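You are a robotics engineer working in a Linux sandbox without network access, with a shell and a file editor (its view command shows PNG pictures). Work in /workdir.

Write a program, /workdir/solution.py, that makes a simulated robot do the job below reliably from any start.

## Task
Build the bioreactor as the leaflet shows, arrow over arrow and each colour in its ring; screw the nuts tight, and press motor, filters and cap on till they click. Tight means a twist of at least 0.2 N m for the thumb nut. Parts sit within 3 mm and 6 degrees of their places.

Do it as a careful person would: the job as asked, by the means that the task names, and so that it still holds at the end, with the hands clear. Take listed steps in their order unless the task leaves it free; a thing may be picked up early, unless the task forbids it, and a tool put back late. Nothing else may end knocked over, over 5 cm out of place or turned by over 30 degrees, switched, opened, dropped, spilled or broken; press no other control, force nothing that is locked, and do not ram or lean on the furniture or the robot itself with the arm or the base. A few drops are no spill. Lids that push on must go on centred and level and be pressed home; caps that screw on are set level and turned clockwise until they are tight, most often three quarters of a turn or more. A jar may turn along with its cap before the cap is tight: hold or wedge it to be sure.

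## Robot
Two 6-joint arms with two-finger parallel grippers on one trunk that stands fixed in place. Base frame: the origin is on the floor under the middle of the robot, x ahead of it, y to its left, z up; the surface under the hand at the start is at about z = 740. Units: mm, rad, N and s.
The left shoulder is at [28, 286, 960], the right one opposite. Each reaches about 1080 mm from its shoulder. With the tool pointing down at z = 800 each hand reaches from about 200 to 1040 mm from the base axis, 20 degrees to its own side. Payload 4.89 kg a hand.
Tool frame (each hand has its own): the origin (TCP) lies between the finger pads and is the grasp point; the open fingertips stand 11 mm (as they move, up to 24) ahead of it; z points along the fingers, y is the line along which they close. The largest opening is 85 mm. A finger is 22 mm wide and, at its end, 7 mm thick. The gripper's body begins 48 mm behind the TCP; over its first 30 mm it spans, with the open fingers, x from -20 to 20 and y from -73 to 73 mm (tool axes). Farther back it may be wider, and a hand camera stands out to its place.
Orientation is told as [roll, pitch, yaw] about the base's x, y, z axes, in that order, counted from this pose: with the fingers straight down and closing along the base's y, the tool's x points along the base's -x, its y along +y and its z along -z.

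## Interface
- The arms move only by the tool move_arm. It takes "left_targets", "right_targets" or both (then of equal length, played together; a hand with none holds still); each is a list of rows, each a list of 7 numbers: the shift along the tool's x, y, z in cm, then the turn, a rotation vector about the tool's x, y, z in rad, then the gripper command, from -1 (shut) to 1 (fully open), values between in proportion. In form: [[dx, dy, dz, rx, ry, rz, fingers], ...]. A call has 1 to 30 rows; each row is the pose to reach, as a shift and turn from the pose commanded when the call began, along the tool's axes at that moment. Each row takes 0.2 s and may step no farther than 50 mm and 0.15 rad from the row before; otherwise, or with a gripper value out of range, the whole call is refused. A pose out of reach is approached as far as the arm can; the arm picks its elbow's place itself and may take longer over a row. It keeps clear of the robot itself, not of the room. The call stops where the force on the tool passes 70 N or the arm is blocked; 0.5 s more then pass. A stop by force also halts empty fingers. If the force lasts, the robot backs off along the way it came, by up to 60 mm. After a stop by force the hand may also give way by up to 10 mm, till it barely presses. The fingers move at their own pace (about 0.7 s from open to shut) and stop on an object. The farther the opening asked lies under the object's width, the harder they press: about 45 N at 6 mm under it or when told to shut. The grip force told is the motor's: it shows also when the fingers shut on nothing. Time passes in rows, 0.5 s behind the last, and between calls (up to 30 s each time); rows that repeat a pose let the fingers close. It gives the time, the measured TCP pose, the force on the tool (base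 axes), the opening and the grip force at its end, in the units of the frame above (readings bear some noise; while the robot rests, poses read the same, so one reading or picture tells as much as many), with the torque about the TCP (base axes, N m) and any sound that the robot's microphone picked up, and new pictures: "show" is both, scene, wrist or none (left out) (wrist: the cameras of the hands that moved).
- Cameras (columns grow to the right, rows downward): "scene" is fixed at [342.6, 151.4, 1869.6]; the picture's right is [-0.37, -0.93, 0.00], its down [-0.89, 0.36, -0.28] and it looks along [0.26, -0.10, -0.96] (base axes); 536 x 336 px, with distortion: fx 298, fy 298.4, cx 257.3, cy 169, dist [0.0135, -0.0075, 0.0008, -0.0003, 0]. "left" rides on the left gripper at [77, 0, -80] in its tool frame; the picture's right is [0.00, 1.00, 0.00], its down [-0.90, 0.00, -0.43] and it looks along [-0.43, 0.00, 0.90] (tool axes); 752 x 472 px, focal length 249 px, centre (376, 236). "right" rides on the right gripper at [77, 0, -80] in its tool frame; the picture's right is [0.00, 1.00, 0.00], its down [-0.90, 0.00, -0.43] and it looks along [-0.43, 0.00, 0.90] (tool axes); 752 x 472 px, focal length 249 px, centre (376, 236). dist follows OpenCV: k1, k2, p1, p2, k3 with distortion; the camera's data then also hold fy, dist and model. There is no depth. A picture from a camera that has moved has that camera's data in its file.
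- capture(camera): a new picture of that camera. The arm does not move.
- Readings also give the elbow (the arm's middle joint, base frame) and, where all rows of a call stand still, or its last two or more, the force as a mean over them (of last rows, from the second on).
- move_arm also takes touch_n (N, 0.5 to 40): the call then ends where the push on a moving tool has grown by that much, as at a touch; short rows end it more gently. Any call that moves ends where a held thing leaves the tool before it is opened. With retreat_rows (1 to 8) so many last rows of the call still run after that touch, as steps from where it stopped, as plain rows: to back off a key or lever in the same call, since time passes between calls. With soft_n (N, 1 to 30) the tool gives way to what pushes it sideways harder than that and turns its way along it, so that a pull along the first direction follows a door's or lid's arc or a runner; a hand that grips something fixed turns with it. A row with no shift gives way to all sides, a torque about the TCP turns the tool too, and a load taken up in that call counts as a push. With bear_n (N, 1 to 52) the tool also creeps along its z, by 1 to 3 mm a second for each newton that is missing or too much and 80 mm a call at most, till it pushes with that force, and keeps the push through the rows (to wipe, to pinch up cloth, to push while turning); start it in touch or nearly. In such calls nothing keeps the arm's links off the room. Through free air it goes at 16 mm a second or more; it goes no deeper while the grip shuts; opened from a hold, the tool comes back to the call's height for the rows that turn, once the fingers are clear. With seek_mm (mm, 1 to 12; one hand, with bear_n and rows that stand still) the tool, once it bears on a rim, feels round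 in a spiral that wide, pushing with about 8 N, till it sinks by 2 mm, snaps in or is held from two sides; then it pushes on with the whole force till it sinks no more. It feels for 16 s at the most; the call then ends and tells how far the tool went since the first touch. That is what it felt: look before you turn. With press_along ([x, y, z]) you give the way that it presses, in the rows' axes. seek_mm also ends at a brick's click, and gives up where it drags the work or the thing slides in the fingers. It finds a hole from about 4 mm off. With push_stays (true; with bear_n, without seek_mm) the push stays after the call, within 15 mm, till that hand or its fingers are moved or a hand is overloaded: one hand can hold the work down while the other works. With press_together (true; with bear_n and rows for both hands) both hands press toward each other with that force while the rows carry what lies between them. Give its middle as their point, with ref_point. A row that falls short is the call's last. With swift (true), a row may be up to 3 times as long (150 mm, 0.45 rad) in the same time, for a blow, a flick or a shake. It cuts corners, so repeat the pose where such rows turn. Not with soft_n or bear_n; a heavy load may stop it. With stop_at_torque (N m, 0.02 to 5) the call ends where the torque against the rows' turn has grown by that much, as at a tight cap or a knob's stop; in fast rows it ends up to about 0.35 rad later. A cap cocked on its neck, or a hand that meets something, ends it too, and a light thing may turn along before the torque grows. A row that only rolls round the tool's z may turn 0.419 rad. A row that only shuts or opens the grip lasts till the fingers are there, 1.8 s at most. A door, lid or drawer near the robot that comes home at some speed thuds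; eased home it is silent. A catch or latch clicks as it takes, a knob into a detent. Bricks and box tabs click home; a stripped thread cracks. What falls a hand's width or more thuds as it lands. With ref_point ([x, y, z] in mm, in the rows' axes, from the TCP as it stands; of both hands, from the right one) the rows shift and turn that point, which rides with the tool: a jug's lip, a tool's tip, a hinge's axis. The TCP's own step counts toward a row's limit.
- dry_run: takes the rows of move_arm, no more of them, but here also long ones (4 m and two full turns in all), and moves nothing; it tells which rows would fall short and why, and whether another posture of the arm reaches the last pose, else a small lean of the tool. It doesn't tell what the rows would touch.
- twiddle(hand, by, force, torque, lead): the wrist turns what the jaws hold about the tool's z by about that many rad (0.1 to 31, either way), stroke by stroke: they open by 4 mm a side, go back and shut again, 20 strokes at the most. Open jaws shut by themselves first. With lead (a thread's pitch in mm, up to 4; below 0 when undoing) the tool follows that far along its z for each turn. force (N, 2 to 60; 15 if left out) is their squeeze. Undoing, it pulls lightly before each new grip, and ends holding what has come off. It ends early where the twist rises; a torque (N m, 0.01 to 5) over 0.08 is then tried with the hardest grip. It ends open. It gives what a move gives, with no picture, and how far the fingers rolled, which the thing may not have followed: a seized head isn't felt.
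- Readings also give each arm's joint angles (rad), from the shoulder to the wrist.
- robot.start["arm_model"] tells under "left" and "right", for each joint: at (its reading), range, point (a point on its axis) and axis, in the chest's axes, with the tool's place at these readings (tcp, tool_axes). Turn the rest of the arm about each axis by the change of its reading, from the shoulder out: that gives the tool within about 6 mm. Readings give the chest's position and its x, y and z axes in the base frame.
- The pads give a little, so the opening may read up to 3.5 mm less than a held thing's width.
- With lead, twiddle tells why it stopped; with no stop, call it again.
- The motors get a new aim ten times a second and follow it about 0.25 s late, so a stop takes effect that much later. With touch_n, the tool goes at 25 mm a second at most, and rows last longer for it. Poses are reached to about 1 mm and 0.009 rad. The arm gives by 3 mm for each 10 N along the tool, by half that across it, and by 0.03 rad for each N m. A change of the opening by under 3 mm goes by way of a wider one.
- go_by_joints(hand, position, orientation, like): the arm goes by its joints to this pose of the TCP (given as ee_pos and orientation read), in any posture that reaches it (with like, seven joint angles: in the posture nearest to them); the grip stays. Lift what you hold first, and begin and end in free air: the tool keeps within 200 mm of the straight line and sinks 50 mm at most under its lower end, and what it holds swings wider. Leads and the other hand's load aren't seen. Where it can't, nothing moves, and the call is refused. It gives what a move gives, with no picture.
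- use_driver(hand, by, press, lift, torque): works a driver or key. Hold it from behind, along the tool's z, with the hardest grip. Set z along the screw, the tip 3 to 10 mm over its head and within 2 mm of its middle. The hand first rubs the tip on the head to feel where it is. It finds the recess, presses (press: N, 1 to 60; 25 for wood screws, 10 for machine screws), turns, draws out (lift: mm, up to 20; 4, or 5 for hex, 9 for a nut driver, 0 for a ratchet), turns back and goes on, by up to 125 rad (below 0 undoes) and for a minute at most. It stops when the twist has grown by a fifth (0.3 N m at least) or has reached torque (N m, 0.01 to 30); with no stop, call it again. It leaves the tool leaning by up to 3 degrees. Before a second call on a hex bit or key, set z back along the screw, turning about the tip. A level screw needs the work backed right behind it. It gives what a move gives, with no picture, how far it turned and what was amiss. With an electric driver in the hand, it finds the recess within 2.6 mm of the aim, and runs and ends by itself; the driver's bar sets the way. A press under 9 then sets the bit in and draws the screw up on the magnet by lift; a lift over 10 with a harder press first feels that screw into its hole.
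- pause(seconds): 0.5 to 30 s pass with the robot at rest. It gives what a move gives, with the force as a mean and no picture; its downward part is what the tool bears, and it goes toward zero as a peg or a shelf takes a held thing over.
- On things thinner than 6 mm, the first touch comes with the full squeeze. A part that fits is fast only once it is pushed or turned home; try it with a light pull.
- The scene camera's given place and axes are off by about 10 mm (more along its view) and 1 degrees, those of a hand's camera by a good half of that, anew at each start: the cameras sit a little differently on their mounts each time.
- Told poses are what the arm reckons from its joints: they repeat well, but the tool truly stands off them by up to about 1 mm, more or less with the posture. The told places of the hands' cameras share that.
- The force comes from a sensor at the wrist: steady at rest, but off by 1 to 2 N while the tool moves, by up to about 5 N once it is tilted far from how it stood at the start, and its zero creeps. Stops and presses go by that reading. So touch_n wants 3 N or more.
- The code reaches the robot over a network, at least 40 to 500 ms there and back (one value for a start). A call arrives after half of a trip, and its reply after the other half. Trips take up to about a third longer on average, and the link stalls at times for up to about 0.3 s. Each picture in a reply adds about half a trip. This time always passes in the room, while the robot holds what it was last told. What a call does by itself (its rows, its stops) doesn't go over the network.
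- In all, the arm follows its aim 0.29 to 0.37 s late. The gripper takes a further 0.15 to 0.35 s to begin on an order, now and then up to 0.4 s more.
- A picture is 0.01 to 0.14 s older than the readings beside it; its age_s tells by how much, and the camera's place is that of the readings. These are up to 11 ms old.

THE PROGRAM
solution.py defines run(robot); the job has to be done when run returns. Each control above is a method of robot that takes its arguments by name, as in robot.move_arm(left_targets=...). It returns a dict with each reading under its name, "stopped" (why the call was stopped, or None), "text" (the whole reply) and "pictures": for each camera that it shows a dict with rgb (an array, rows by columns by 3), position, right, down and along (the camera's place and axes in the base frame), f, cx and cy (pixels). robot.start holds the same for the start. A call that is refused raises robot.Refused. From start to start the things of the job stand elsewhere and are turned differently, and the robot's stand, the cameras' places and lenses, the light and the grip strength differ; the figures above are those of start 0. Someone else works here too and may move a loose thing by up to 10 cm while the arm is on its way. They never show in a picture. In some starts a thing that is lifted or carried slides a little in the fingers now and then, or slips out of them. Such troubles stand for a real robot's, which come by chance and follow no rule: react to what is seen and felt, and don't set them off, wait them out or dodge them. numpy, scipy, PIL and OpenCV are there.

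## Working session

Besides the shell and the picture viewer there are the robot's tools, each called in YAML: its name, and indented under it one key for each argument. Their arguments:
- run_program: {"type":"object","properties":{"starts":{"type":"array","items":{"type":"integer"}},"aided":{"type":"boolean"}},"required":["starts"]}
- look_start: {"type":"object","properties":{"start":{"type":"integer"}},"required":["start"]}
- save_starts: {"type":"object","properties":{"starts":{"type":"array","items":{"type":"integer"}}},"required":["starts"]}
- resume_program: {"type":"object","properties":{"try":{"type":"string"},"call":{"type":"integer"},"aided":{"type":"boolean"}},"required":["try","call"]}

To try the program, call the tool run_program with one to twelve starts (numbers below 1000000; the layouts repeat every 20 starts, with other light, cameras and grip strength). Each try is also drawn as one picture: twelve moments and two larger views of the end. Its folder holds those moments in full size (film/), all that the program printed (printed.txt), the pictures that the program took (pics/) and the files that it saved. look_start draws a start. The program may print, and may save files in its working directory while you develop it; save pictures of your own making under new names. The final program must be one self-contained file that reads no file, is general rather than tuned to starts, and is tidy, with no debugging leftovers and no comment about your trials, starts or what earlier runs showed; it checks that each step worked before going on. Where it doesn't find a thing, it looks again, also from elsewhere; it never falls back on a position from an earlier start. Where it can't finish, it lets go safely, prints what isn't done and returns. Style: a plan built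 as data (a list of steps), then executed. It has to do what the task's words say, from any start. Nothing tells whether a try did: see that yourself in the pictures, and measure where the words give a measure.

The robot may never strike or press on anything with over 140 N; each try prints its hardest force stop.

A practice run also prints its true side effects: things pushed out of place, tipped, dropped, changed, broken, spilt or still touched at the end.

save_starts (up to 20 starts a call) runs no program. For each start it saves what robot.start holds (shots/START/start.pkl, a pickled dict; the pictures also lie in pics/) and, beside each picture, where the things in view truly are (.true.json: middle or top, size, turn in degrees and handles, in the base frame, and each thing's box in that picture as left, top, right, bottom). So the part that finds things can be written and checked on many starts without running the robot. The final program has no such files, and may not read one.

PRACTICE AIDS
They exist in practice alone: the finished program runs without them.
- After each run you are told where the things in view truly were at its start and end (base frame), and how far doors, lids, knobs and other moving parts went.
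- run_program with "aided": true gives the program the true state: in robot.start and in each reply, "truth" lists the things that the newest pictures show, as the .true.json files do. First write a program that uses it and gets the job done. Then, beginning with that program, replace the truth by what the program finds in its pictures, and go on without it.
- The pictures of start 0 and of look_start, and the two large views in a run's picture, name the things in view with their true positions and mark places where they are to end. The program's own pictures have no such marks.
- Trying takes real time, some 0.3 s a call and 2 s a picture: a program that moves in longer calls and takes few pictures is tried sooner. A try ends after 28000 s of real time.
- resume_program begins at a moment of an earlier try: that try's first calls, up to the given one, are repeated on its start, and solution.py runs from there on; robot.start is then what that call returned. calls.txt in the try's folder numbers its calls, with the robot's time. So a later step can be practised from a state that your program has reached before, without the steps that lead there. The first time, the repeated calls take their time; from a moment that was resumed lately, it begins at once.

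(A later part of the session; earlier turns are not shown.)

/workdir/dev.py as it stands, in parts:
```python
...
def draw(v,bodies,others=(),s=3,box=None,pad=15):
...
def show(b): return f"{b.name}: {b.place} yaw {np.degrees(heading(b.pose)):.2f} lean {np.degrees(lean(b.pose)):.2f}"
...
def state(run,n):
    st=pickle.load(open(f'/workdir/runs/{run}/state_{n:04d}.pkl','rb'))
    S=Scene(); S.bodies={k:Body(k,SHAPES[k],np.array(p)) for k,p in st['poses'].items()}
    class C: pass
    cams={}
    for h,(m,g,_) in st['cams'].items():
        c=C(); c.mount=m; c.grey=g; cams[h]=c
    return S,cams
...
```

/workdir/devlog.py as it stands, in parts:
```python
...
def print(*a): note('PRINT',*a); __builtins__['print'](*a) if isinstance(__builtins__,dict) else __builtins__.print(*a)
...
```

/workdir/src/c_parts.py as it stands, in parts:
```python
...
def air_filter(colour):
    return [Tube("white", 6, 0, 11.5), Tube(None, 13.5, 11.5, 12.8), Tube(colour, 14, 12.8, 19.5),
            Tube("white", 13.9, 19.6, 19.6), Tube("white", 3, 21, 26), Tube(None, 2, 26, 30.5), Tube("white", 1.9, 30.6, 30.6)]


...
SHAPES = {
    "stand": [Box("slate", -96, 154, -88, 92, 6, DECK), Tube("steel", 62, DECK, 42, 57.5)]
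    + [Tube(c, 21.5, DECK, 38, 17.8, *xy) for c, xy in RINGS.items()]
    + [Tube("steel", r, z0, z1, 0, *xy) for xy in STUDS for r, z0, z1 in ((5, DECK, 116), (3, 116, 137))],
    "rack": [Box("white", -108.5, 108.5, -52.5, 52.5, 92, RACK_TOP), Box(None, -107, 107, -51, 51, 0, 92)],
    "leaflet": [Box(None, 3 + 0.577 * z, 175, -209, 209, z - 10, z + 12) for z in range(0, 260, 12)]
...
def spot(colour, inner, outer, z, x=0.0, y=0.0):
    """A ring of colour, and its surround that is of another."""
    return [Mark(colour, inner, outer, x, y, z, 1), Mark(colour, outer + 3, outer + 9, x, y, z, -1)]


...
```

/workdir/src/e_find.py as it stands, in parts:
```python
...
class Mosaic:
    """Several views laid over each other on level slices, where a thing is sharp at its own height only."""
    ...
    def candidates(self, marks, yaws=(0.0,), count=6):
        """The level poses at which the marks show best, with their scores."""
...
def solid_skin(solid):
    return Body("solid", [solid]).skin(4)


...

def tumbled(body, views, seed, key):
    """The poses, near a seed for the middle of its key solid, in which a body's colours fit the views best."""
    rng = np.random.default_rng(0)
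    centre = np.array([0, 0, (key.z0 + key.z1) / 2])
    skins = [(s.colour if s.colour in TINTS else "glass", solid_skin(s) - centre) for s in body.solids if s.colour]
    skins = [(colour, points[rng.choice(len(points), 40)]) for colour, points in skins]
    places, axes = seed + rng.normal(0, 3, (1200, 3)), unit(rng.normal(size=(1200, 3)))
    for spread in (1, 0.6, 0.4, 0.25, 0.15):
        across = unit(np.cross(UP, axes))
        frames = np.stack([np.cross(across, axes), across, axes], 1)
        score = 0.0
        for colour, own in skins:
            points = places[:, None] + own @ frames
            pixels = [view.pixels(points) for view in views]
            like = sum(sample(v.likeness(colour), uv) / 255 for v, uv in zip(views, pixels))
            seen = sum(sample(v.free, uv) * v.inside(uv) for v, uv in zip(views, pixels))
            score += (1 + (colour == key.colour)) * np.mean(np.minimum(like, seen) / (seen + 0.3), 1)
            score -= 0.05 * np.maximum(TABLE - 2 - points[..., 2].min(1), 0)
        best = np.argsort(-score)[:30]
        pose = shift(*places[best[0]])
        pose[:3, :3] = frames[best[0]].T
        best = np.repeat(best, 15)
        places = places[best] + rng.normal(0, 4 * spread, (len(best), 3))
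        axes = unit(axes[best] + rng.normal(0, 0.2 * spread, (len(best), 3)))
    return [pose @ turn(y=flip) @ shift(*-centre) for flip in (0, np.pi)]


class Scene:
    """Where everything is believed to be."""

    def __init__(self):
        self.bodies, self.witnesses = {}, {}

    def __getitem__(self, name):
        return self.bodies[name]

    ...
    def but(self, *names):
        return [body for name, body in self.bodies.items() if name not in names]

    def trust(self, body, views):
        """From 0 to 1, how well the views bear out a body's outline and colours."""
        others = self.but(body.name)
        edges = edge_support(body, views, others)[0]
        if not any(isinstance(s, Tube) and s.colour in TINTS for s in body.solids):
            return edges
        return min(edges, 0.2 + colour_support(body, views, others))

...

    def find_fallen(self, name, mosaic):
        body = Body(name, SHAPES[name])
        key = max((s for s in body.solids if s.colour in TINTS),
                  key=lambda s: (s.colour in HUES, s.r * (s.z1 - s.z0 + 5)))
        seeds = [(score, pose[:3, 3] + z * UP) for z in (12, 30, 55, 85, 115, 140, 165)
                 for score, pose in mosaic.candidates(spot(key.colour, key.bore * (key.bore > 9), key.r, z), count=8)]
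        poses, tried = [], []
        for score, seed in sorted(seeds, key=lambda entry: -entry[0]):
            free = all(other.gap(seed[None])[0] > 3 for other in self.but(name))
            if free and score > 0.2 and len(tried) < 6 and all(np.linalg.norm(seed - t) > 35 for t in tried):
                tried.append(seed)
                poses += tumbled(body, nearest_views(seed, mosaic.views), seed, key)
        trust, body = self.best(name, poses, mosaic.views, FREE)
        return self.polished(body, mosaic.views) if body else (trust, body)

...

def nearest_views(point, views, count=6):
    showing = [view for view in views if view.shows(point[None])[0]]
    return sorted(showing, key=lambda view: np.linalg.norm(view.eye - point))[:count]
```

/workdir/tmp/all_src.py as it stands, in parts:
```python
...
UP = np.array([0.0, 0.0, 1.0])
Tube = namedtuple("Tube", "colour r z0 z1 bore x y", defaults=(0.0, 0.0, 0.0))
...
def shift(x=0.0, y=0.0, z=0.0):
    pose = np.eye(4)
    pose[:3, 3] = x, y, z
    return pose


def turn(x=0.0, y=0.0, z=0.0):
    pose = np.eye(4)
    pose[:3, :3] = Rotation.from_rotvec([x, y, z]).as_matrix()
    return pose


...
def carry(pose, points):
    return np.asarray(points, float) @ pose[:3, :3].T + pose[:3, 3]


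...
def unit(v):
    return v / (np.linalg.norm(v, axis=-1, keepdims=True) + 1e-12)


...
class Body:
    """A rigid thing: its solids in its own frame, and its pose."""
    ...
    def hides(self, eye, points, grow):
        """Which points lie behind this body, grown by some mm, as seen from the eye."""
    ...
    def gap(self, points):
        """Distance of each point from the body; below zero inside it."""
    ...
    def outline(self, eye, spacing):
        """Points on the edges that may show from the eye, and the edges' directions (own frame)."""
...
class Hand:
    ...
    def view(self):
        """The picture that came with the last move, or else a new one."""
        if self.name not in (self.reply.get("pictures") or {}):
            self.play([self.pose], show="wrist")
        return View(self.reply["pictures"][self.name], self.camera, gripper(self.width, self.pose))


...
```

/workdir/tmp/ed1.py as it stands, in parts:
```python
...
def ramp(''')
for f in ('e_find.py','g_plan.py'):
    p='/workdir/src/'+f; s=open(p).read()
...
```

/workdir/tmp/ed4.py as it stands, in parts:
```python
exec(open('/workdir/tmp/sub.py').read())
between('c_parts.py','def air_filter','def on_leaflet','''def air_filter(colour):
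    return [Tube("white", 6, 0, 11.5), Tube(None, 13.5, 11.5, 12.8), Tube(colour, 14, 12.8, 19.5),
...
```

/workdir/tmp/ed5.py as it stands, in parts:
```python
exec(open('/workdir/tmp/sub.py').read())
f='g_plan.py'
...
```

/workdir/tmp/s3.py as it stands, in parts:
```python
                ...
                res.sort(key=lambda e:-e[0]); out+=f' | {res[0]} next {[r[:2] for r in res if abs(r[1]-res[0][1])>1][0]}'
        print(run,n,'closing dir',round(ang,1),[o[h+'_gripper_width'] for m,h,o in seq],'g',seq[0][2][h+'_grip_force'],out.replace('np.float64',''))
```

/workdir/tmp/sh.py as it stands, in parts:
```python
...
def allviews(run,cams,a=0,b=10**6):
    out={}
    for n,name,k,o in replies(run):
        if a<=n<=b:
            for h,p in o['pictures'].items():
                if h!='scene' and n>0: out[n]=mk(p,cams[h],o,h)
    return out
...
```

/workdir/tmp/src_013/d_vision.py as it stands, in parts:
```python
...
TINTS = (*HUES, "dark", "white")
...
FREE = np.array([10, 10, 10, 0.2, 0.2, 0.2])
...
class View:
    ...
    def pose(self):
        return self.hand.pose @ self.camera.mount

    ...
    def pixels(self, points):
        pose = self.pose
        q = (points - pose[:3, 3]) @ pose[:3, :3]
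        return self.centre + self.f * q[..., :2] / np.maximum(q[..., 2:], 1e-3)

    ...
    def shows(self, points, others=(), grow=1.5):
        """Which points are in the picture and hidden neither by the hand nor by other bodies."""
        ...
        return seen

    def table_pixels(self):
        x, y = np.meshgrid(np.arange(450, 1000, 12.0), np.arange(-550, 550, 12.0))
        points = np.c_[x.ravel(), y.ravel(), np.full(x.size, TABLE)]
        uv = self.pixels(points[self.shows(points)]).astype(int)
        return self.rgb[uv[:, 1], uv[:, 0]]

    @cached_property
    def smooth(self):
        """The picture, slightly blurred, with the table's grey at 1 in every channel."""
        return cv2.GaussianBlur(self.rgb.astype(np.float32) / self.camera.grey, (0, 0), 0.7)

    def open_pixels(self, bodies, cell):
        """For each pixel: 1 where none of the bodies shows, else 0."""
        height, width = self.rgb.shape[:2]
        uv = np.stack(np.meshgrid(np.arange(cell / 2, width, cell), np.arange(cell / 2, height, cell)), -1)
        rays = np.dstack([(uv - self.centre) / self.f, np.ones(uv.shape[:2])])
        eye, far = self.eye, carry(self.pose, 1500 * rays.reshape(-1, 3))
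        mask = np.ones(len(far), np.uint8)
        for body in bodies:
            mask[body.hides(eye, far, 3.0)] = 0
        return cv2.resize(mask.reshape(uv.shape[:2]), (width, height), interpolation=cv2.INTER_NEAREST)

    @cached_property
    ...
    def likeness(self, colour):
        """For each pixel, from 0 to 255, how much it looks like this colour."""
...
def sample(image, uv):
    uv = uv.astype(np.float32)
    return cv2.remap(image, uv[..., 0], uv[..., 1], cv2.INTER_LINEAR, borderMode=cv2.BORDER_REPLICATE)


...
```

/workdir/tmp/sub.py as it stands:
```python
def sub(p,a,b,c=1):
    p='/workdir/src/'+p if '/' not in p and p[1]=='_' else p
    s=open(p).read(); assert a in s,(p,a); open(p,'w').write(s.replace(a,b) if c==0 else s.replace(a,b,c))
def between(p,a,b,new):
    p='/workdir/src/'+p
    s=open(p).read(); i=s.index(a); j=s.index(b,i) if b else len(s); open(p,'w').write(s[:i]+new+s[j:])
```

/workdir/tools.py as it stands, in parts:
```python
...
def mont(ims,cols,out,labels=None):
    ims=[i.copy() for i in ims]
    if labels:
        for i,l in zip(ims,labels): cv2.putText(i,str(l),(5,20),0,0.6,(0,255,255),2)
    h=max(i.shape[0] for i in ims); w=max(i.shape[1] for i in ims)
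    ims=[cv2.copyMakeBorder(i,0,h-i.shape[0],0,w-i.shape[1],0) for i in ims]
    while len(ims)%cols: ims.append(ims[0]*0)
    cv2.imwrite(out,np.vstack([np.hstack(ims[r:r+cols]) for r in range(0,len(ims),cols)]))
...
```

```bash
cd /workdir && cp -r src tmp/src_015 && cat > tmp/ed6.py <<'E'
exec(open('/workdir/tmp/sub.py').read())
f='d_vision.py'
sub(f,'''    def open_pixels(self''','''    @cached_property
    def grain(self):
        """For each pixel, the direction across the edge there as a doubled angle; the clearer the edge, the longer."""
        down, right = np.gradient(self.smooth, axis=(0, 1))
        field = np.dstack([(right ** 2 - down ** 2).sum(2), 2 * (right * down).sum(2)])
        field /= np.linalg.norm(field, axis=2, keepdims=True) + 0.002
        return cv2.GaussianBlur(field, (0, 0), 0.8) * self.free[..., None]

    def open_pixels(self''')
f='e_find.py'
between(f,'def tumbled(','class Scene','''def tinted(name):
    return [solid for solid in SHAPES[name] if isinstance(solid, Tube) and solid.colour in TINTS]


def heart(name):
    """The middle of a part's coloured solids, in its own frame."""
    return np.vstack([solid_skin(solid) for solid in tinted(name)]).mean(0) * UP


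@lru_cache(maxsize=None)
def aspects(name):
    """How a round part looks from every 10 degrees of its xz plane, from above to below.

    For each direction: points on its edges, the same a little farther along the edges, and points of its colours.
    """
    body, rng, looks = Body(name, SHAPES[name], np.eye(4)), np.random.default_rng(0), []
    skin = np.vstack([solid_skin(solid) for solid in tinted(name)])
    for angle in np.radians(np.arange(0, 181, 10)):
        eye = heart(name) + carry(turn(y=angle), 220 * UP)
        points, along = body.outline(eye, 1.5)
        edges, colours = (rng.choice(np.flatnonzero(~body.hides(eye, p, -0.25)), 50) for p in (points, skin))
        looks.append(np.vstack([points[edges], points[edges] + 0.3 * along[edges], skin[colours[:25]]]))
    return (np.array(looks) - heart(name)).astype(np.float32)


def resemblance(name, places, axes, view):
    """For many places and axes of a round part, how well its edges and how well its colours agree with a view."""
    toward = unit(view.eye - places)
    across = unit(np.cross(axes, toward))
    look = np.round(np.degrees(np.arccos(np.clip(np.sum(axes * toward, 1), -1, 1))) / 10).astype(int)
    uv = view.pixels(places[:, None] + aspects(name)[look] @ np.stack([np.cross(across, axes), across, axes], 1))
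    x, y = unit(uv[:, 50:100] - uv[:, :50]).T
    edges = np.sum(sample(view.grain, uv[:, :50]).T * [y * y - x * x, -2 * x * y], 0).mean(0)
    colours = np.max([sample(view.likeness(c), uv[:, 100:]) for c in {s.colour for s in tinted(name)}], 0)
    return edges, colours.mean(1) / 255


def tumbled(name, seed, views, count=5):
    """The likeliest distinct poses of a round part whose colours are near a seed, refined from many attitudes at once."""
    rng, n, k = np.random.default_rng(0), 48, 20
    turns, heights = 2.4 * np.arange(n), np.linspace(-1, 1, n)
    axes = np.c_[np.sqrt(1 - heights ** 2) * np.cos(turns), np.sqrt(1 - heights ** 2) * np.sin(turns), heights]
    places, length = np.tile(seed, (n, 1)), np.ptp(aspects(name)[..., 2])
    for spread in np.geomspace(1, 0.1, 12):
        steps = rng.normal(size=(n, k, 6)) * spread * (rng.random((n, k, 1)) > [0.3, 0.3, 0.3, 0, 0, 0])
        steps[:, 0] = 0
        places = (places[:, None] + 4 * steps[..., :3]).reshape(-1, 3)
        axes = unit(axes[:, None] + min(0.3, 25 / length) * steps[..., 3:]).reshape(-1, 3)
        edges, colours = np.mean([resemblance(name, places, axes, view) for view in views], 0)
        score = edges + (0.2 + spread) * colours
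        best = score.reshape(n, k).argmax(1) + k * np.arange(n)
        places, axes, score = places[best], axes[best], score[best]
    poses = []
    for i in np.argsort(-score):
        if len(poses) < count and all(axes[i] @ pose[:3, 2] < 0.98 for pose in poses):
            attitude = turn(z=np.arctan2(axes[i, 1], axes[i, 0])) @ turn(y=np.arccos(axes[i, 2]))
            poses.append(shift(*places[i]) @ attitude @ shift(*-heart(name)))
    return poses


''')
between(f,'    def find_fallen(','def nearest_views','''    def seeds(self, name, mosaic):
        """Places where a part's colours show and no known thing is."""
        solid = max(tinted(name), key=lambda s: s.r * (s.z1 - s.z0 + 5))
        found, seeds = [], []
        for z in (8, 18, 32, 50, 70, 90, 115, 135, 160):
            marks = [m for c in {s.colour for s in tinted(name)} for m in spot(c, solid.bore * (solid.bore > 9), solid.r, z)]
            found += [(score, pose[:3, 3] + z * UP) for score, pose in mosaic.candidates(marks, count=12)]
        for score, seed in sorted(found, key=lambda entry: -entry[0]):
            free = all(other.gap(seed[None])[0] > 3 for other in self.but(name))
            if free and score > 0.1 and all(np.linalg.norm(seed - other) > 30 for other in seeds):
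                seeds.append(seed)
        return seeds[:5]

    def find_fallen(self, name, seed, views):
        """The best borne out pose of a round part that lies any way up near a seed, with its trust."""
        near = nearest_views(seed, views, 4, self.but(name))
        return self.best(name, tumbled(name, seed, near), near, FREE / 2, enough=1) if len(near) > 1 else (0.0, None)


''')
between(f,'def nearest_views',None,'''def nearest_views(point, views, count=6, others=()):
    showing = [view for view in views if view.shows(point[None], others, -1)[0]]
    return sorted(showing, key=lambda view: np.linalg.norm(view.eye - point))[:count]


''')
sub('c_parts.py','''Tube("white", 6, 0, 11.5), Tube(None, 13.5''','''Tube("white", 6, 0, 11.5, 3.2), Tube(None, 13.5''')
E
python3 tmp/ed6.py && cat > tmp/g1.py <<'E'
exec(open('/workdir/tmp/sh.py').read())
import time
CASES=[('015_start4',49,'stirrer',50,62),('015_start12',146,'air filter',147,159),('015_start12',39,'air filter',1,13),('014_start10',320,'temperature probe',321,333),('015_start16',13,'cap',1,13),('015_start11',41,'stirrer',42,54),('015_start4',13,'stirrer',1,13)]
ims=[]
for run,n,name,a,b in CASES:
    S,cams=state(run,n); S.bodies.pop(name,None); V=list(allviews(run,cams,a,b).values())
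    t=time.time(); M=Mosaic(V); seeds=S.seeds(name,M); print(run,name,len(V),'seeds %.1f s'%(time.time()-t))
    res=[]
    for s in seeds:
        t=time.time(); tr,body=S.find_fallen(name,s,V); print('   ',s,round(tr,2),body and show(body),'%.1f s'%(time.time()-t)); res.append((tr,body))
    tr,body=max(res,key=first)
    if body: ims+=[draw(v,[body],S.but(name),s=-300) for v in nearest_views(body.middle,V,3,S.but(name))]
TL.mont(ims,6,'tmp/a.png')
E
python3 tmp/g1.py; ls runs/014_start3/state*; grep -n "STATE\|locate oxy" runs/014_start3/calls.log | tail -22 | sed 's/np.float64//g'
```

```text
015_start4 stirrer 11 seeds 1.0 s
runs/014_start3/state_0013.pkl
runs/014_start3/state_0025.pkl
runs/014_start3/state_0037.pkl
runs/014_start3/state_0069.pkl
runs/014_start3/state_0083.pkl
runs/014_start3/state_0115.pkl
runs/014_start3/state_0129.pkl
runs/014_start3/state_0140.pkl
runs/014_start3/state_0153.pkl
runs/014_start3/state_0165.pkl
runs/014_start3/state_0195.pkl
runs/014_start3/state_0208.pkl
runs/014_start3/state_0239.pkl
runs/014_start3/state_0252.pkl
runs/014_start3/state_0266.pkl
runs/014_start3/state_0280.pkl
runs/014_start3/state_0294.pkl
145:   >> STATE 69 survey cpu 42 wall 338
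184:   >> STATE 83 head plate cpu 47 wall 403
240:   >> STATE 115 survey cpu 54 wall 552
279:   >> STATE 129 head plate cpu 60 wall 611
301:   >> STATE 140 stirrer cpu 63 wall 659
325:   >> STATE 153 temperature probe cpu 66 wall 712
348:   >> STATE 165 oxygen probe cpu 68 wall 758
402:   >> STATE 195 survey cpu 71 wall 983
434:   >> locate oxygen probe [(0.27), (0.77)] [ 821.4 -324.1  768. ] 0
436:   >> STATE 208 oxygen probe cpu 75 wall 1032
491:   >> STATE 239 survey cpu 79 wall 1300
523:   >> locate oxygen probe [(0.28), (0.35), (0.7)] [ 808.5 -330.6  853.7] 89
525:   >> STATE 252 oxygen probe cpu 85 wall 1354
527:   >> STATE 252 survey cpu 85 wall 1355
560:   >> locate oxygen probe [(0.27), (0.35), (0.74)] [ 809.2 -330.   851.8] 88
562:   >> STATE 266 oxygen probe cpu 90 wall 1411
564:   >> STATE 266 survey cpu 91 wall 1412
597:   >> locate oxygen probe [(0.29), (0.35), (0.74)] [ 809.5 -330.3  852.2] 88
599:   >> STATE 280 oxygen probe cpu 95 wall 1471
601:   >> STATE 280 survey cpu 96 wall 1472
634:   >> locate oxygen probe [(0.27), (0.35), (0.71)] [ 809.3 -330.2  851.9] 88
636:   >> STATE 294 oxygen probe cpu 100 wall 1525Traceback (most recent call last):
  File "/workdir/tmp/g1.py", line 10, in <module>
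    t=time.time(); tr,body=S.find_fallen(name,s,V); print('   ',s,round(tr,2),body and show(body),'%.1f s'%(time.time()-t)); res.append((tr,body))
                           ~~~~~~~~~~~~~^^^^^^^^^^
  File "/workdir/tmp/all_src.py", line 760, in find_fallen
    return self.best(name, tumbled(name, seed, near), near, FREE / 2, enough=1) if len(near) > 1 else (0.0, None)
                           ~~~~~~~^^^^^^^^^^^^^^^^^^
  File "/workdir/tmp/all_src.py", line 677, in tumbled
    places, length = np.tile(seed, (n, 1)), np.ptp(aspects(name)[..., 2])
                                                   ~~~~~~~^^^^^^
  File "/workdir/tmp/all_src.py", line 655, in aspects
    edges, colours = (rng.choice(np.flatnonzero(~body.hides(eye, p, -0.25)), 50) for p in (points, skin))
    ^^^^^^^^^^^^^^
  File "/workdir/tmp/all_src.py", line 655, in <genexpr>
    edges, colours = (rng.choice(np.flatnonzero(~body.hides(eye, p, -0.25)), 50) for p in (points, skin))
                      ~~~~~~~~~~^^^^^^^^^^^^^^^^^^^^^^^^^^^^^^^^^^^^^^^^^^^^^^^^
  File "numpy/random/_generator.pyx", line 869, in numpy.random._generator.Generator.choice
ValueError: a cannot be empty unless no samples are taken
```

View /workdir/tmp/a.png

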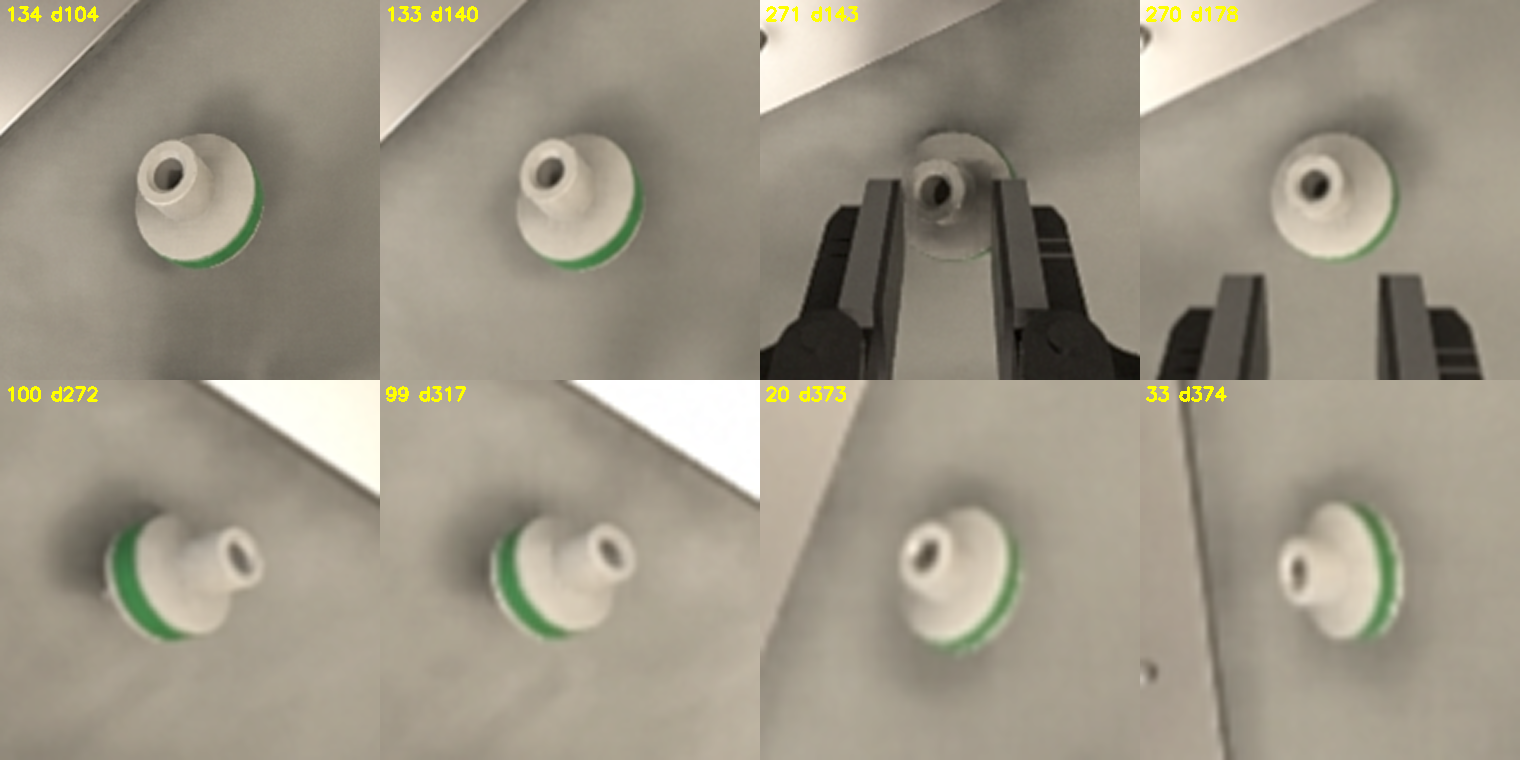

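```bash
cd /workdir && wc -l src/*.py && cat src/a_head.py src/b_geom.py src/c_parts.py
```

```text
   14 src/a_head.py
  181 src/b_geom.py
  129 src/c_parts.py
  225 src/d_vision.py
  218 src/e_find.py
  180 src/f_hand.py
  221 src/g_plan.py
  460 src/h_build.py
 1628 total
"""Builds the bench bioreactor of the leaflet with two arms and their hand cameras.

Every part is a set of tubes and boxes. The same shapes serve to find the part in
pictures, to keep the hands clear of it, and to check that it sits in its place.
Lengths are in mm, angles in rad, poses are 4 x 4 matrices in the base frame.
"""
from collections import namedtuple
from functools import cached_property, lru_cache
from itertools import product

import cv2
import numpy as np
from scipy.spatial.transform import Rotation

# ----------------------------------------------------------------------------- geometry

UP = np.array([0.0, 0.0, 1.0])
Tube = namedtuple("Tube", "colour r z0 z1 bore x y", defaults=(0.0, 0.0, 0.0))
Box = namedtuple("Box", "colour x0 x1 y0 y1 z0 z1")
Line = namedtuple("Line", "colour a b")


def shift(x=0.0, y=0.0, z=0.0):
    pose = np.eye(4)
    pose[:3, 3] = x, y, z
    return pose


def turn(x=0.0, y=0.0, z=0.0):
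    pose = np.eye(4)
    pose[:3, :3] = Rotation.from_rotvec([x, y, z]).as_matrix()
    return pose


def inverse(pose):
    return np.linalg.inv(pose)


def carry(pose, points):
    return np.asarray(points, float) @ pose[:3, :3].T + pose[:3, 3]


def rotvec(pose):
    return Rotation.from_matrix(pose[:3, :3]).as_rotvec()


def heading(pose):
    return np.arctan2(pose[1, 0], pose[0, 0])


def lean(pose):
    return np.arccos(np.clip(pose[2, 2], -1, 1))


def wrap(angle):
    return (angle + np.pi) % (2 * np.pi) - np.pi


def unit(v):
    return v / (np.linalg.norm(v, axis=-1, keepdims=True) + 1e-12)


def polar(r, degrees):
    return r * np.cos(np.radians(degrees)), r * np.sin(np.radians(degrees))


def first(entry):
    return entry[0]


def ramp(value, low, high):
    return np.clip((value - low) / (high - low), 0, 1)


def nudged(pose, step):
    """The pose shifted by step[:3] and turned about its own origin by step[3:], in base axes."""
    new = turn(*step[3:]) @ pose
    new[:3, 3] = pose[:3, 3] + step[:3]
    return new


def slab(origin, rays, low, high):
    a, b = (low - origin) / rays, (high - origin) / rays
    return np.minimum(a, b), np.maximum(a, b)


class Body:
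    """A rigid thing: its solids in its own frame, and its pose."""

    def __init__(self, name, solids, pose=None):
        self.name, self.solids, self.pose = name, solids, pose
        self.tubes = np.array([s[1:] for s in solids if isinstance(s, Tube)], float).reshape(-1, 6)
        self.boxes = np.array([s[1:] for s in solids if isinstance(s, Box)], float).reshape(-1, 6)
        r, z0, z1, _, x, y = self.tubes.T
        bounds = np.vstack([np.c_[x - r, x + r, y - r, y + r, z0, z1], self.boxes])
        self.low, self.high = bounds[:, ::2].min(0), bounds[:, 1::2].max(0)
        self.radius = np.linalg.norm(self.high - self.low) / 2
        self.round = not len(self.boxes) and not self.tubes[:, 4:].any()

    def at(self, pose):
        return Body(self.name, self.solids, pose)

    @property
    def place(self):
        return self.pose[:3, 3]

    @property
    def middle(self):
        return carry(self.pose, (self.low + self.high) / 2)

    def hides(self, eye, points, grow):
        """Which points lie behind this body, grown by some mm, as seen from the eye."""
        rays = points - eye
        along = np.clip(rays @ (self.middle - eye) / np.sum(rays ** 2, 1), 0, 1)
        near = np.linalg.norm(eye + along[:, None] * rays - self.middle, axis=1) < self.radius + abs(grow)
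        hidden = np.zeros(len(points), bool)
        if not near.any():
            return hidden
        o = carry(inverse(self.pose), eye)
        d = (rays[near] @ self.pose[:3, :3] + 1e-9).T[:, :, None]
        spans = [slab(o[k], d[k], self.boxes[:, 2 * k] - grow, self.boxes[:, 2 * k + 1] + grow) for k in range(3)]
        enter, leave = np.max([s[0] for s in spans], 0), np.min([s[1] for s in spans], 0)
        hit = np.any((enter < np.minimum(leave, 1)) & (leave > 0), 1)
        r, z0, z1, bore, x, y = self.tubes.T
        flat = d[0] ** 2 + d[1] ** 2
        mid = ((x - o[0]) * d[0] + (y - o[1]) * d[1]) / flat
        miss = (x - o[0]) ** 2 + (y - o[1]) ** 2 - mid ** 2 * flat
        outer = np.sqrt(np.maximum((r + grow) ** 2 - miss, 0) / flat)
        inner = np.sqrt(np.maximum(np.where(bore > 0, bore - grow, 0) ** 2 - miss, 0) / flat)
        enter, leave = slab(o[2], d[2], z0 - grow, z1 + grow)
        enter, leave = np.maximum(enter, mid - outer), np.minimum(leave, mid + outer)
        enter = np.where(abs(enter - mid) < inner, mid + inner, enter)
        thick = z1 - z0 + 2 * grow > 0
        hidden[near] = hit | np.any((enter < np.minimum(leave, 1)) & (leave > 0) & thick, 1)
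        return hidden

    def gap(self, points):
        """Distance of each point from the body; below zero inside it."""
        p = carry(inverse(self.pose), points)
        r, z0, z1, bore, x, y = self.tubes.T
        out = np.hypot(p[:, :1] - x, p[:, 1:2] - y)
        across = np.maximum(out - r, np.where(bore > 0, bore - out, -np.inf))
        height = np.maximum(z0 - p[:, 2:], p[:, 2:] - z1)
        tubes = np.hypot(np.maximum(across, 0), np.maximum(height, 0)) + np.minimum(np.maximum(across, height), 0)
        q = np.maximum(self.boxes[:, ::2] - p[:, None], p[:, None] - self.boxes[:, 1::2])
        boxes = np.linalg.norm(np.maximum(q, 0), axis=2) + np.minimum(q.max(2), 0)
        return np.hstack([tubes, boxes]).min(1)

    def skin(self, spacing):
        """Points all over the surface, in the body's frame."""
        def steps(a, b):
            return np.linspace(a, b, int(np.ceil((b - a) / spacing)) + 1)
        points = []
        for r, z0, z1, bore, x, y in self.tubes:
            rings = [(r, z) for z in steps(z0, z1)] + [(s, z) for s in steps(bore, r)[:-1] for z in (z0, z1)]
            points += [circle(s, z, x, y, spacing)[0] for s, z in rings]
        for box in self.boxes:
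            grid = np.stack(np.meshgrid(*[steps(*box[k:k + 2]) for k in (0, 2, 4)]), -1).reshape(-1, 3)
            points.append(grid[np.any((grid == box[::2]) | (grid == box[1::2]), 1)])
        return np.vstack(points)

    def outline(self, eye, spacing):
        """Points on the edges that may show from the eye, and the edges' directions (own frame)."""
        eye = carry(inverse(self.pose), eye)
        edges = []
        for s in self.solids:
            if s.colour is None:
                continue
            if isinstance(s, Tube):
                edges += [circle(r, z, s.x, s.y, spacing) for r in {s.r, s.bore} - {0} for z in {s.z0, s.z1}]
                bearing = np.arctan2(eye[1] - s.y, eye[0] - s.x)
                graze = np.arccos(min(1, s.r / (np.hypot(eye[0] - s.x, eye[1] - s.y) + 1e-9)))
                for a in (bearing - graze, bearing + graze) if graze > 0 and s.z1 - s.z0 > 2 else ():
                    x, y = s.x + s.r * np.cos(a), s.y + s.r * np.sin(a)
                    edges.append(segment((x, y, s.z0), (x, y, s.z1), spacing))
            elif isinstance(s, Line):
                edges.append(segment(s.a, s.b, spacing))
            else:
                corners = np.array([[x, y, z] for x in s[1:3] for y in s[3:5] for z in s[5:7]])
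                edges += [segment(corners[i], corners[i | bit], spacing)
                          for i in range(8) for bit in (1, 2, 4) if not i & bit]
        return np.vstack([e[0] for e in edges]), np.vstack([e[1] for e in edges])


def circle(r, z, x, y, spacing):
    a = np.linspace(0, 2 * np.pi, int(np.clip(2 * np.pi * r / spacing, 8, 96)), endpoint=False)
    return np.c_[x + r * np.cos(a), y + r * np.sin(a), z + 0 * a], np.c_[-np.sin(a), np.cos(a), 0 * a]


def segment(a, b, spacing):
    a, b = np.array(a, float), np.array(b, float)
    n = int(min(np.linalg.norm(b - a) / spacing, 30))
    return a + ((np.arange(n) + 0.5) / max(n, 1))[:, None] * (b - a), np.tile(unit(b - a), (n, 1))


# ----------------------------------------------------------------------------- the parts

TABLE = 740.0
STUDS = [polar(72, a) for a in (90, 215, 325)]
PORTS = {c: polar(38, 60 * k) for k, c in enumerate(("yellow", "purple", "dark", "green", "red", "blue"))}
PORT_BORES = dict(yellow=4.5, purple=4.5, dark=6.6, green=4.5, red=7.6, blue=7.6)
RINGS = dict(green=(126, 48), yellow=(126, 0), blue=(126, -48))
RACK_HOLES = dict(red=(-75, -24), blue=(-25, -24), yellow=(25, -24), green=(75, -24), purple=(75, 24),
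                  dark=(20, 24), tan=(-50, 24))
DECK, RACK_TOP = 24.0, 107.0
NUTS = ("nut 1", "nut 2", "nut 3")


def bottle(colour):
    return [Tube(None, 16, 0, 1.4), Tube("label", 16.9, 1.4, 53), Tube(None, 14, 53, 60), Tube(colour, 12.2, 60.2, 72.5)]


def probe(colour, r):
    return [Tube("steel", r, 0, 79), Tube(colour, 7.9, 79.2, 109.2), Tube("steel", 4.8, 109.2, 118.3)]


def pipe(colour, length):
    return [Tube("steel", 3, 0, length), Tube(colour, 7.9, length, length + 20),
            Tube("steel", 2.8, length + 20, length + 29.6)]


def air_filter(colour):
    return [Tube("white", 6, 0, 11.5, 3.2), Tube(None, 13.5, 11.5, 12.8), Tube(colour, 14, 12.8, 19.5),
            Tube("white", 13.9, 19.6, 19.6), Tube("white", 3, 21, 26), Tube(None, 2, 26, 30.5), Tube("white", 1.9, 30.6, 30.6)]


def on_leaflet(y, up):
    return up / 2, y, 12 + up * np.sqrt(0.75)


def frame_lines(y0, y1, up0, up1):
    corners = [on_leaflet(*c) for c in ((y0, up0), (y1, up0), (y1, up1), (y0, up1))]
    return [Line("print", corners[k - 1], corners[k]) for k in range(4)]


SHAPES = {
    "stand": [Box("slate", -96, 154, -88, 92, 6, DECK), Tube("steel", 62, DECK, 42, 57.5)]
    + [Tube(c, 21.5, DECK, 38, 17.8, *xy) for c, xy in RINGS.items()]
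    + [Tube("steel", r, z0, z1, 0, *xy) for xy in STUDS for r, z0, z1 in ((5, DECK, 116), (3, 116, 137))],
    "rack": [Box("white", -108.5, 108.5, -52.5, 52.5, 92, RACK_TOP), Box(None, -107, 107, -51, 51, 0, 92)],
    "leaflet": [Box(None, 3 + 0.577 * z, 175, -209, 209, z - 10, z + 12) for z in range(0, 260, 12)]
    + frame_lines(-166, -71, 9, 77) + frame_lines(-202, 202, 5, 267) + frame_lines(-202, 202, 92, 179),
    "head plate": [Tube("steel", 84, 0, 8, 18), Tube("steel", 22, 8, 25, 18)]
    + [Tube(c, 10.4, 8, 12, PORT_BORES[c], *xy) for c, xy in PORTS.items()]
    + [Tube("dark", 3.55, 8, 8, 0, *xy) for xy in STUDS],
    "strip": [Box("steel", -80, 80, -15, 15, 0, 9)] + [Tube("steel", 2.3, 9, 12, 0, x) for x in (-55, 0, 55)],
    "vessel": [Tube(None, 54.5, 0, 86, 52), Tube(None, 62, 86, 90, 52), Tube("glass", 62, 90, 90, 52),
               Tube("glass", 54.5, 0, 0)],
    "gasket": [Tube("red", 50, 0, 9, 47), Tube("red", 62, 9, 12, 47)],
    "stirrer": [Tube(None, 16, 0, 13), Tube("steel", 3, 13, 76), Tube("tan", 17.8, 77, 97), Tube("tan", 20.9, 97.5, 101.3),
                Tube("tan", 14.8, 101.3, 117.4), Tube("steel", 4.6, 117.4, 127.3)],
    "temperature probe": probe("yellow", 3), "oxygen probe": probe("blue", 6), "acidity probe": probe("red", 6),
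    "condenser": [Tube("steel", 5, 0, 15), Tube("dark", 10.2, 17.3, 28.8), Tube("steel", 10, 28.8, 63),
                  Tube("steel", 2.8, 64, 74.7)],
    "sampling pipe": pipe("purple", 71), "sparger": pipe("green", 83),
    "green bottle": bottle("green"), "yellow bottle": bottle("yellow"), "blue bottle": bottle("blue"),
    "motor": [Tube("steel", 15.8, 0, 11), Tube("dark", 15.8, 11, 45.6), Tube(None, 14, 45.6, 47.6), Tube("dark", 14, 47.6, 47.6),
              Tube("steel", 3.9, 47.6, 52.5)],
    **{nut: [Tube(None, 7.5, 0, 5), Tube("dark", 13.3, 5, 16, 3.2)] for nut in NUTS},
    "cap": [Tube("purple", 6.2, 0, 11), Tube("purple", 7.4, 11, 20.6), Tube(None, 6, 20.6, 22)],
    "exhaust filter": air_filter("dark"), "air filter": air_filter("green"),
}


@lru_cache(maxsize=None)
def part_skin(name):
    return Body(name, SHAPES[name]).skin(12)


def spot(colour, inner, outer, z, x=0.0, y=0.0):
    """A ring of colour, and its surround that is of another."""
    return [Mark(colour, inner, outer, x, y, z, 1), Mark(colour, outer + 3, outer + 9, x, y, z, -1)]


def seat_depth(name):
    """How far a probe or pipe hangs below its collar."""
    return SHAPES[name][0].z1


Mark = namedtuple("Mark", "colour inner outer x y z weight")
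RACKED = {"temperature probe": "yellow", "oxygen probe": "blue", "acidity probe": "red",
          "condenser": "dark", "sampling pipe": "purple", "sparger": "green"}
MARKS = {
    "stand": [m for c, xy in RINGS.items() for m in spot(c, 15, 22, 36, *xy)],
    "rack": [m for n, c in RACKED.items() if c != "dark" for m in spot(c, 0, 8, RACK_TOP + 15, *RACK_HOLES[c])],
    "leaflet": [Mark("dark", inner, outer, *on_leaflet(y, up), weight) for inner, outer, y, up, weight in (
        (0, 16, 30, 33, 1), (0, 9, -155, 25, 0.5), (0, 9, -155, 62, 0.5), (0, 6, -78, 16, 0.5), (0, 6, -78, 70, 0.5),
        (0, 14, -42, 45, -1), (0, 14, 98, 45, -1), (0, 10, -186, 45, -1))],
    "strip": [Mark("glass", 0, 2, x, y, 10, 1 if abs(y) == 15 else -1) for x in (-70, -28, 28, 70) for y in (-26, -15, 0, 15, 26)]
    + [Mark("glass", 0, 2, x, 0, 10, 2) for x in (-80, -55, 0, 55, 80)],
    "head plate": [m for c, xy in PORTS.items() for m in spot(c, 4, 10, 12, *xy)],
    "gasket": spot("red", 48, 61, 11),
    "vessel": [Mark("glass", 56, 63, 0, 0, 90, 1), Mark("glass", 66, 72, 0, 0, 90, -0.5), Mark("glass", 42, 49, 0, 0, 90, -0.5)],
    "stirrer": spot("tan", 0, 17, 102),
    **{f"{c} bottle": spot(c, 0, 12, 69) for c in RINGS},
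    "motor": spot("dark", 5, 15, 40),
    **{nut: spot("dark", 0, 13, 12) for nut in NUTS},
    "cap": spot("purple", 0, 7, 15),
    "air filter": spot("white", 0, 13, 20), "exhaust filter": spot("white", 0, 13, 20),
}


def fingertip(width):
    """How far the fingertips stand ahead of the TCP at this opening."""
    return np.sqrt(57.15 ** 2 - (width / 2 - 4.9) ** 2) - 32


def gripper(width, pose=None):
    """The fingers and their links in the tool frame, with the pads' clean edges as lines."""
    tip, w = fingertip(width), width / 2
    boxes = [(11, w, w + 7, tip - 37.5, tip), (8, w + 7, w + 14, tip - 40, tip - 6),
             (15, w, w + 22, tip - 50, tip - 38), (15, w + 15, w + 35, tip - 58, tip - 43),
             (20, min(w, 15), w + 14, -60, tip - 48), (11, w + 22, 48 + 0.7 * w, -60, tip - 55),
             (20, 0, 68 + 0.2 * w, -93, -58)]
    lines = [((x, y, tip - 36), (x, y, tip - 6)) for x, y in ((-11, w), (11, w + 1.45), (11, w + 6.65))]
    lines += [((-6, w, tip - 0.2), (6, w, tip - 0.2)), ((11, w + 2, tip - 37.5), (11, w + 6, tip - 37.5)),
              ((11, w + 1, tip - 3.3), (11, w + 6, tip - 3.3))]
    solids = [Box(None, -20, 20, -30, 30, -100, -48)]
    for side in (1, -1):
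        solids += [Box(None, -x, x, *sorted((side * y0, side * y1)), z0, z1) for x, y0, y1, z0, z1 in boxes]
        solids += [Line("dark", *(np.array(ends) * [1, side, 1])) for ends in lines]
    return Body("gripper", solids, pose)
```

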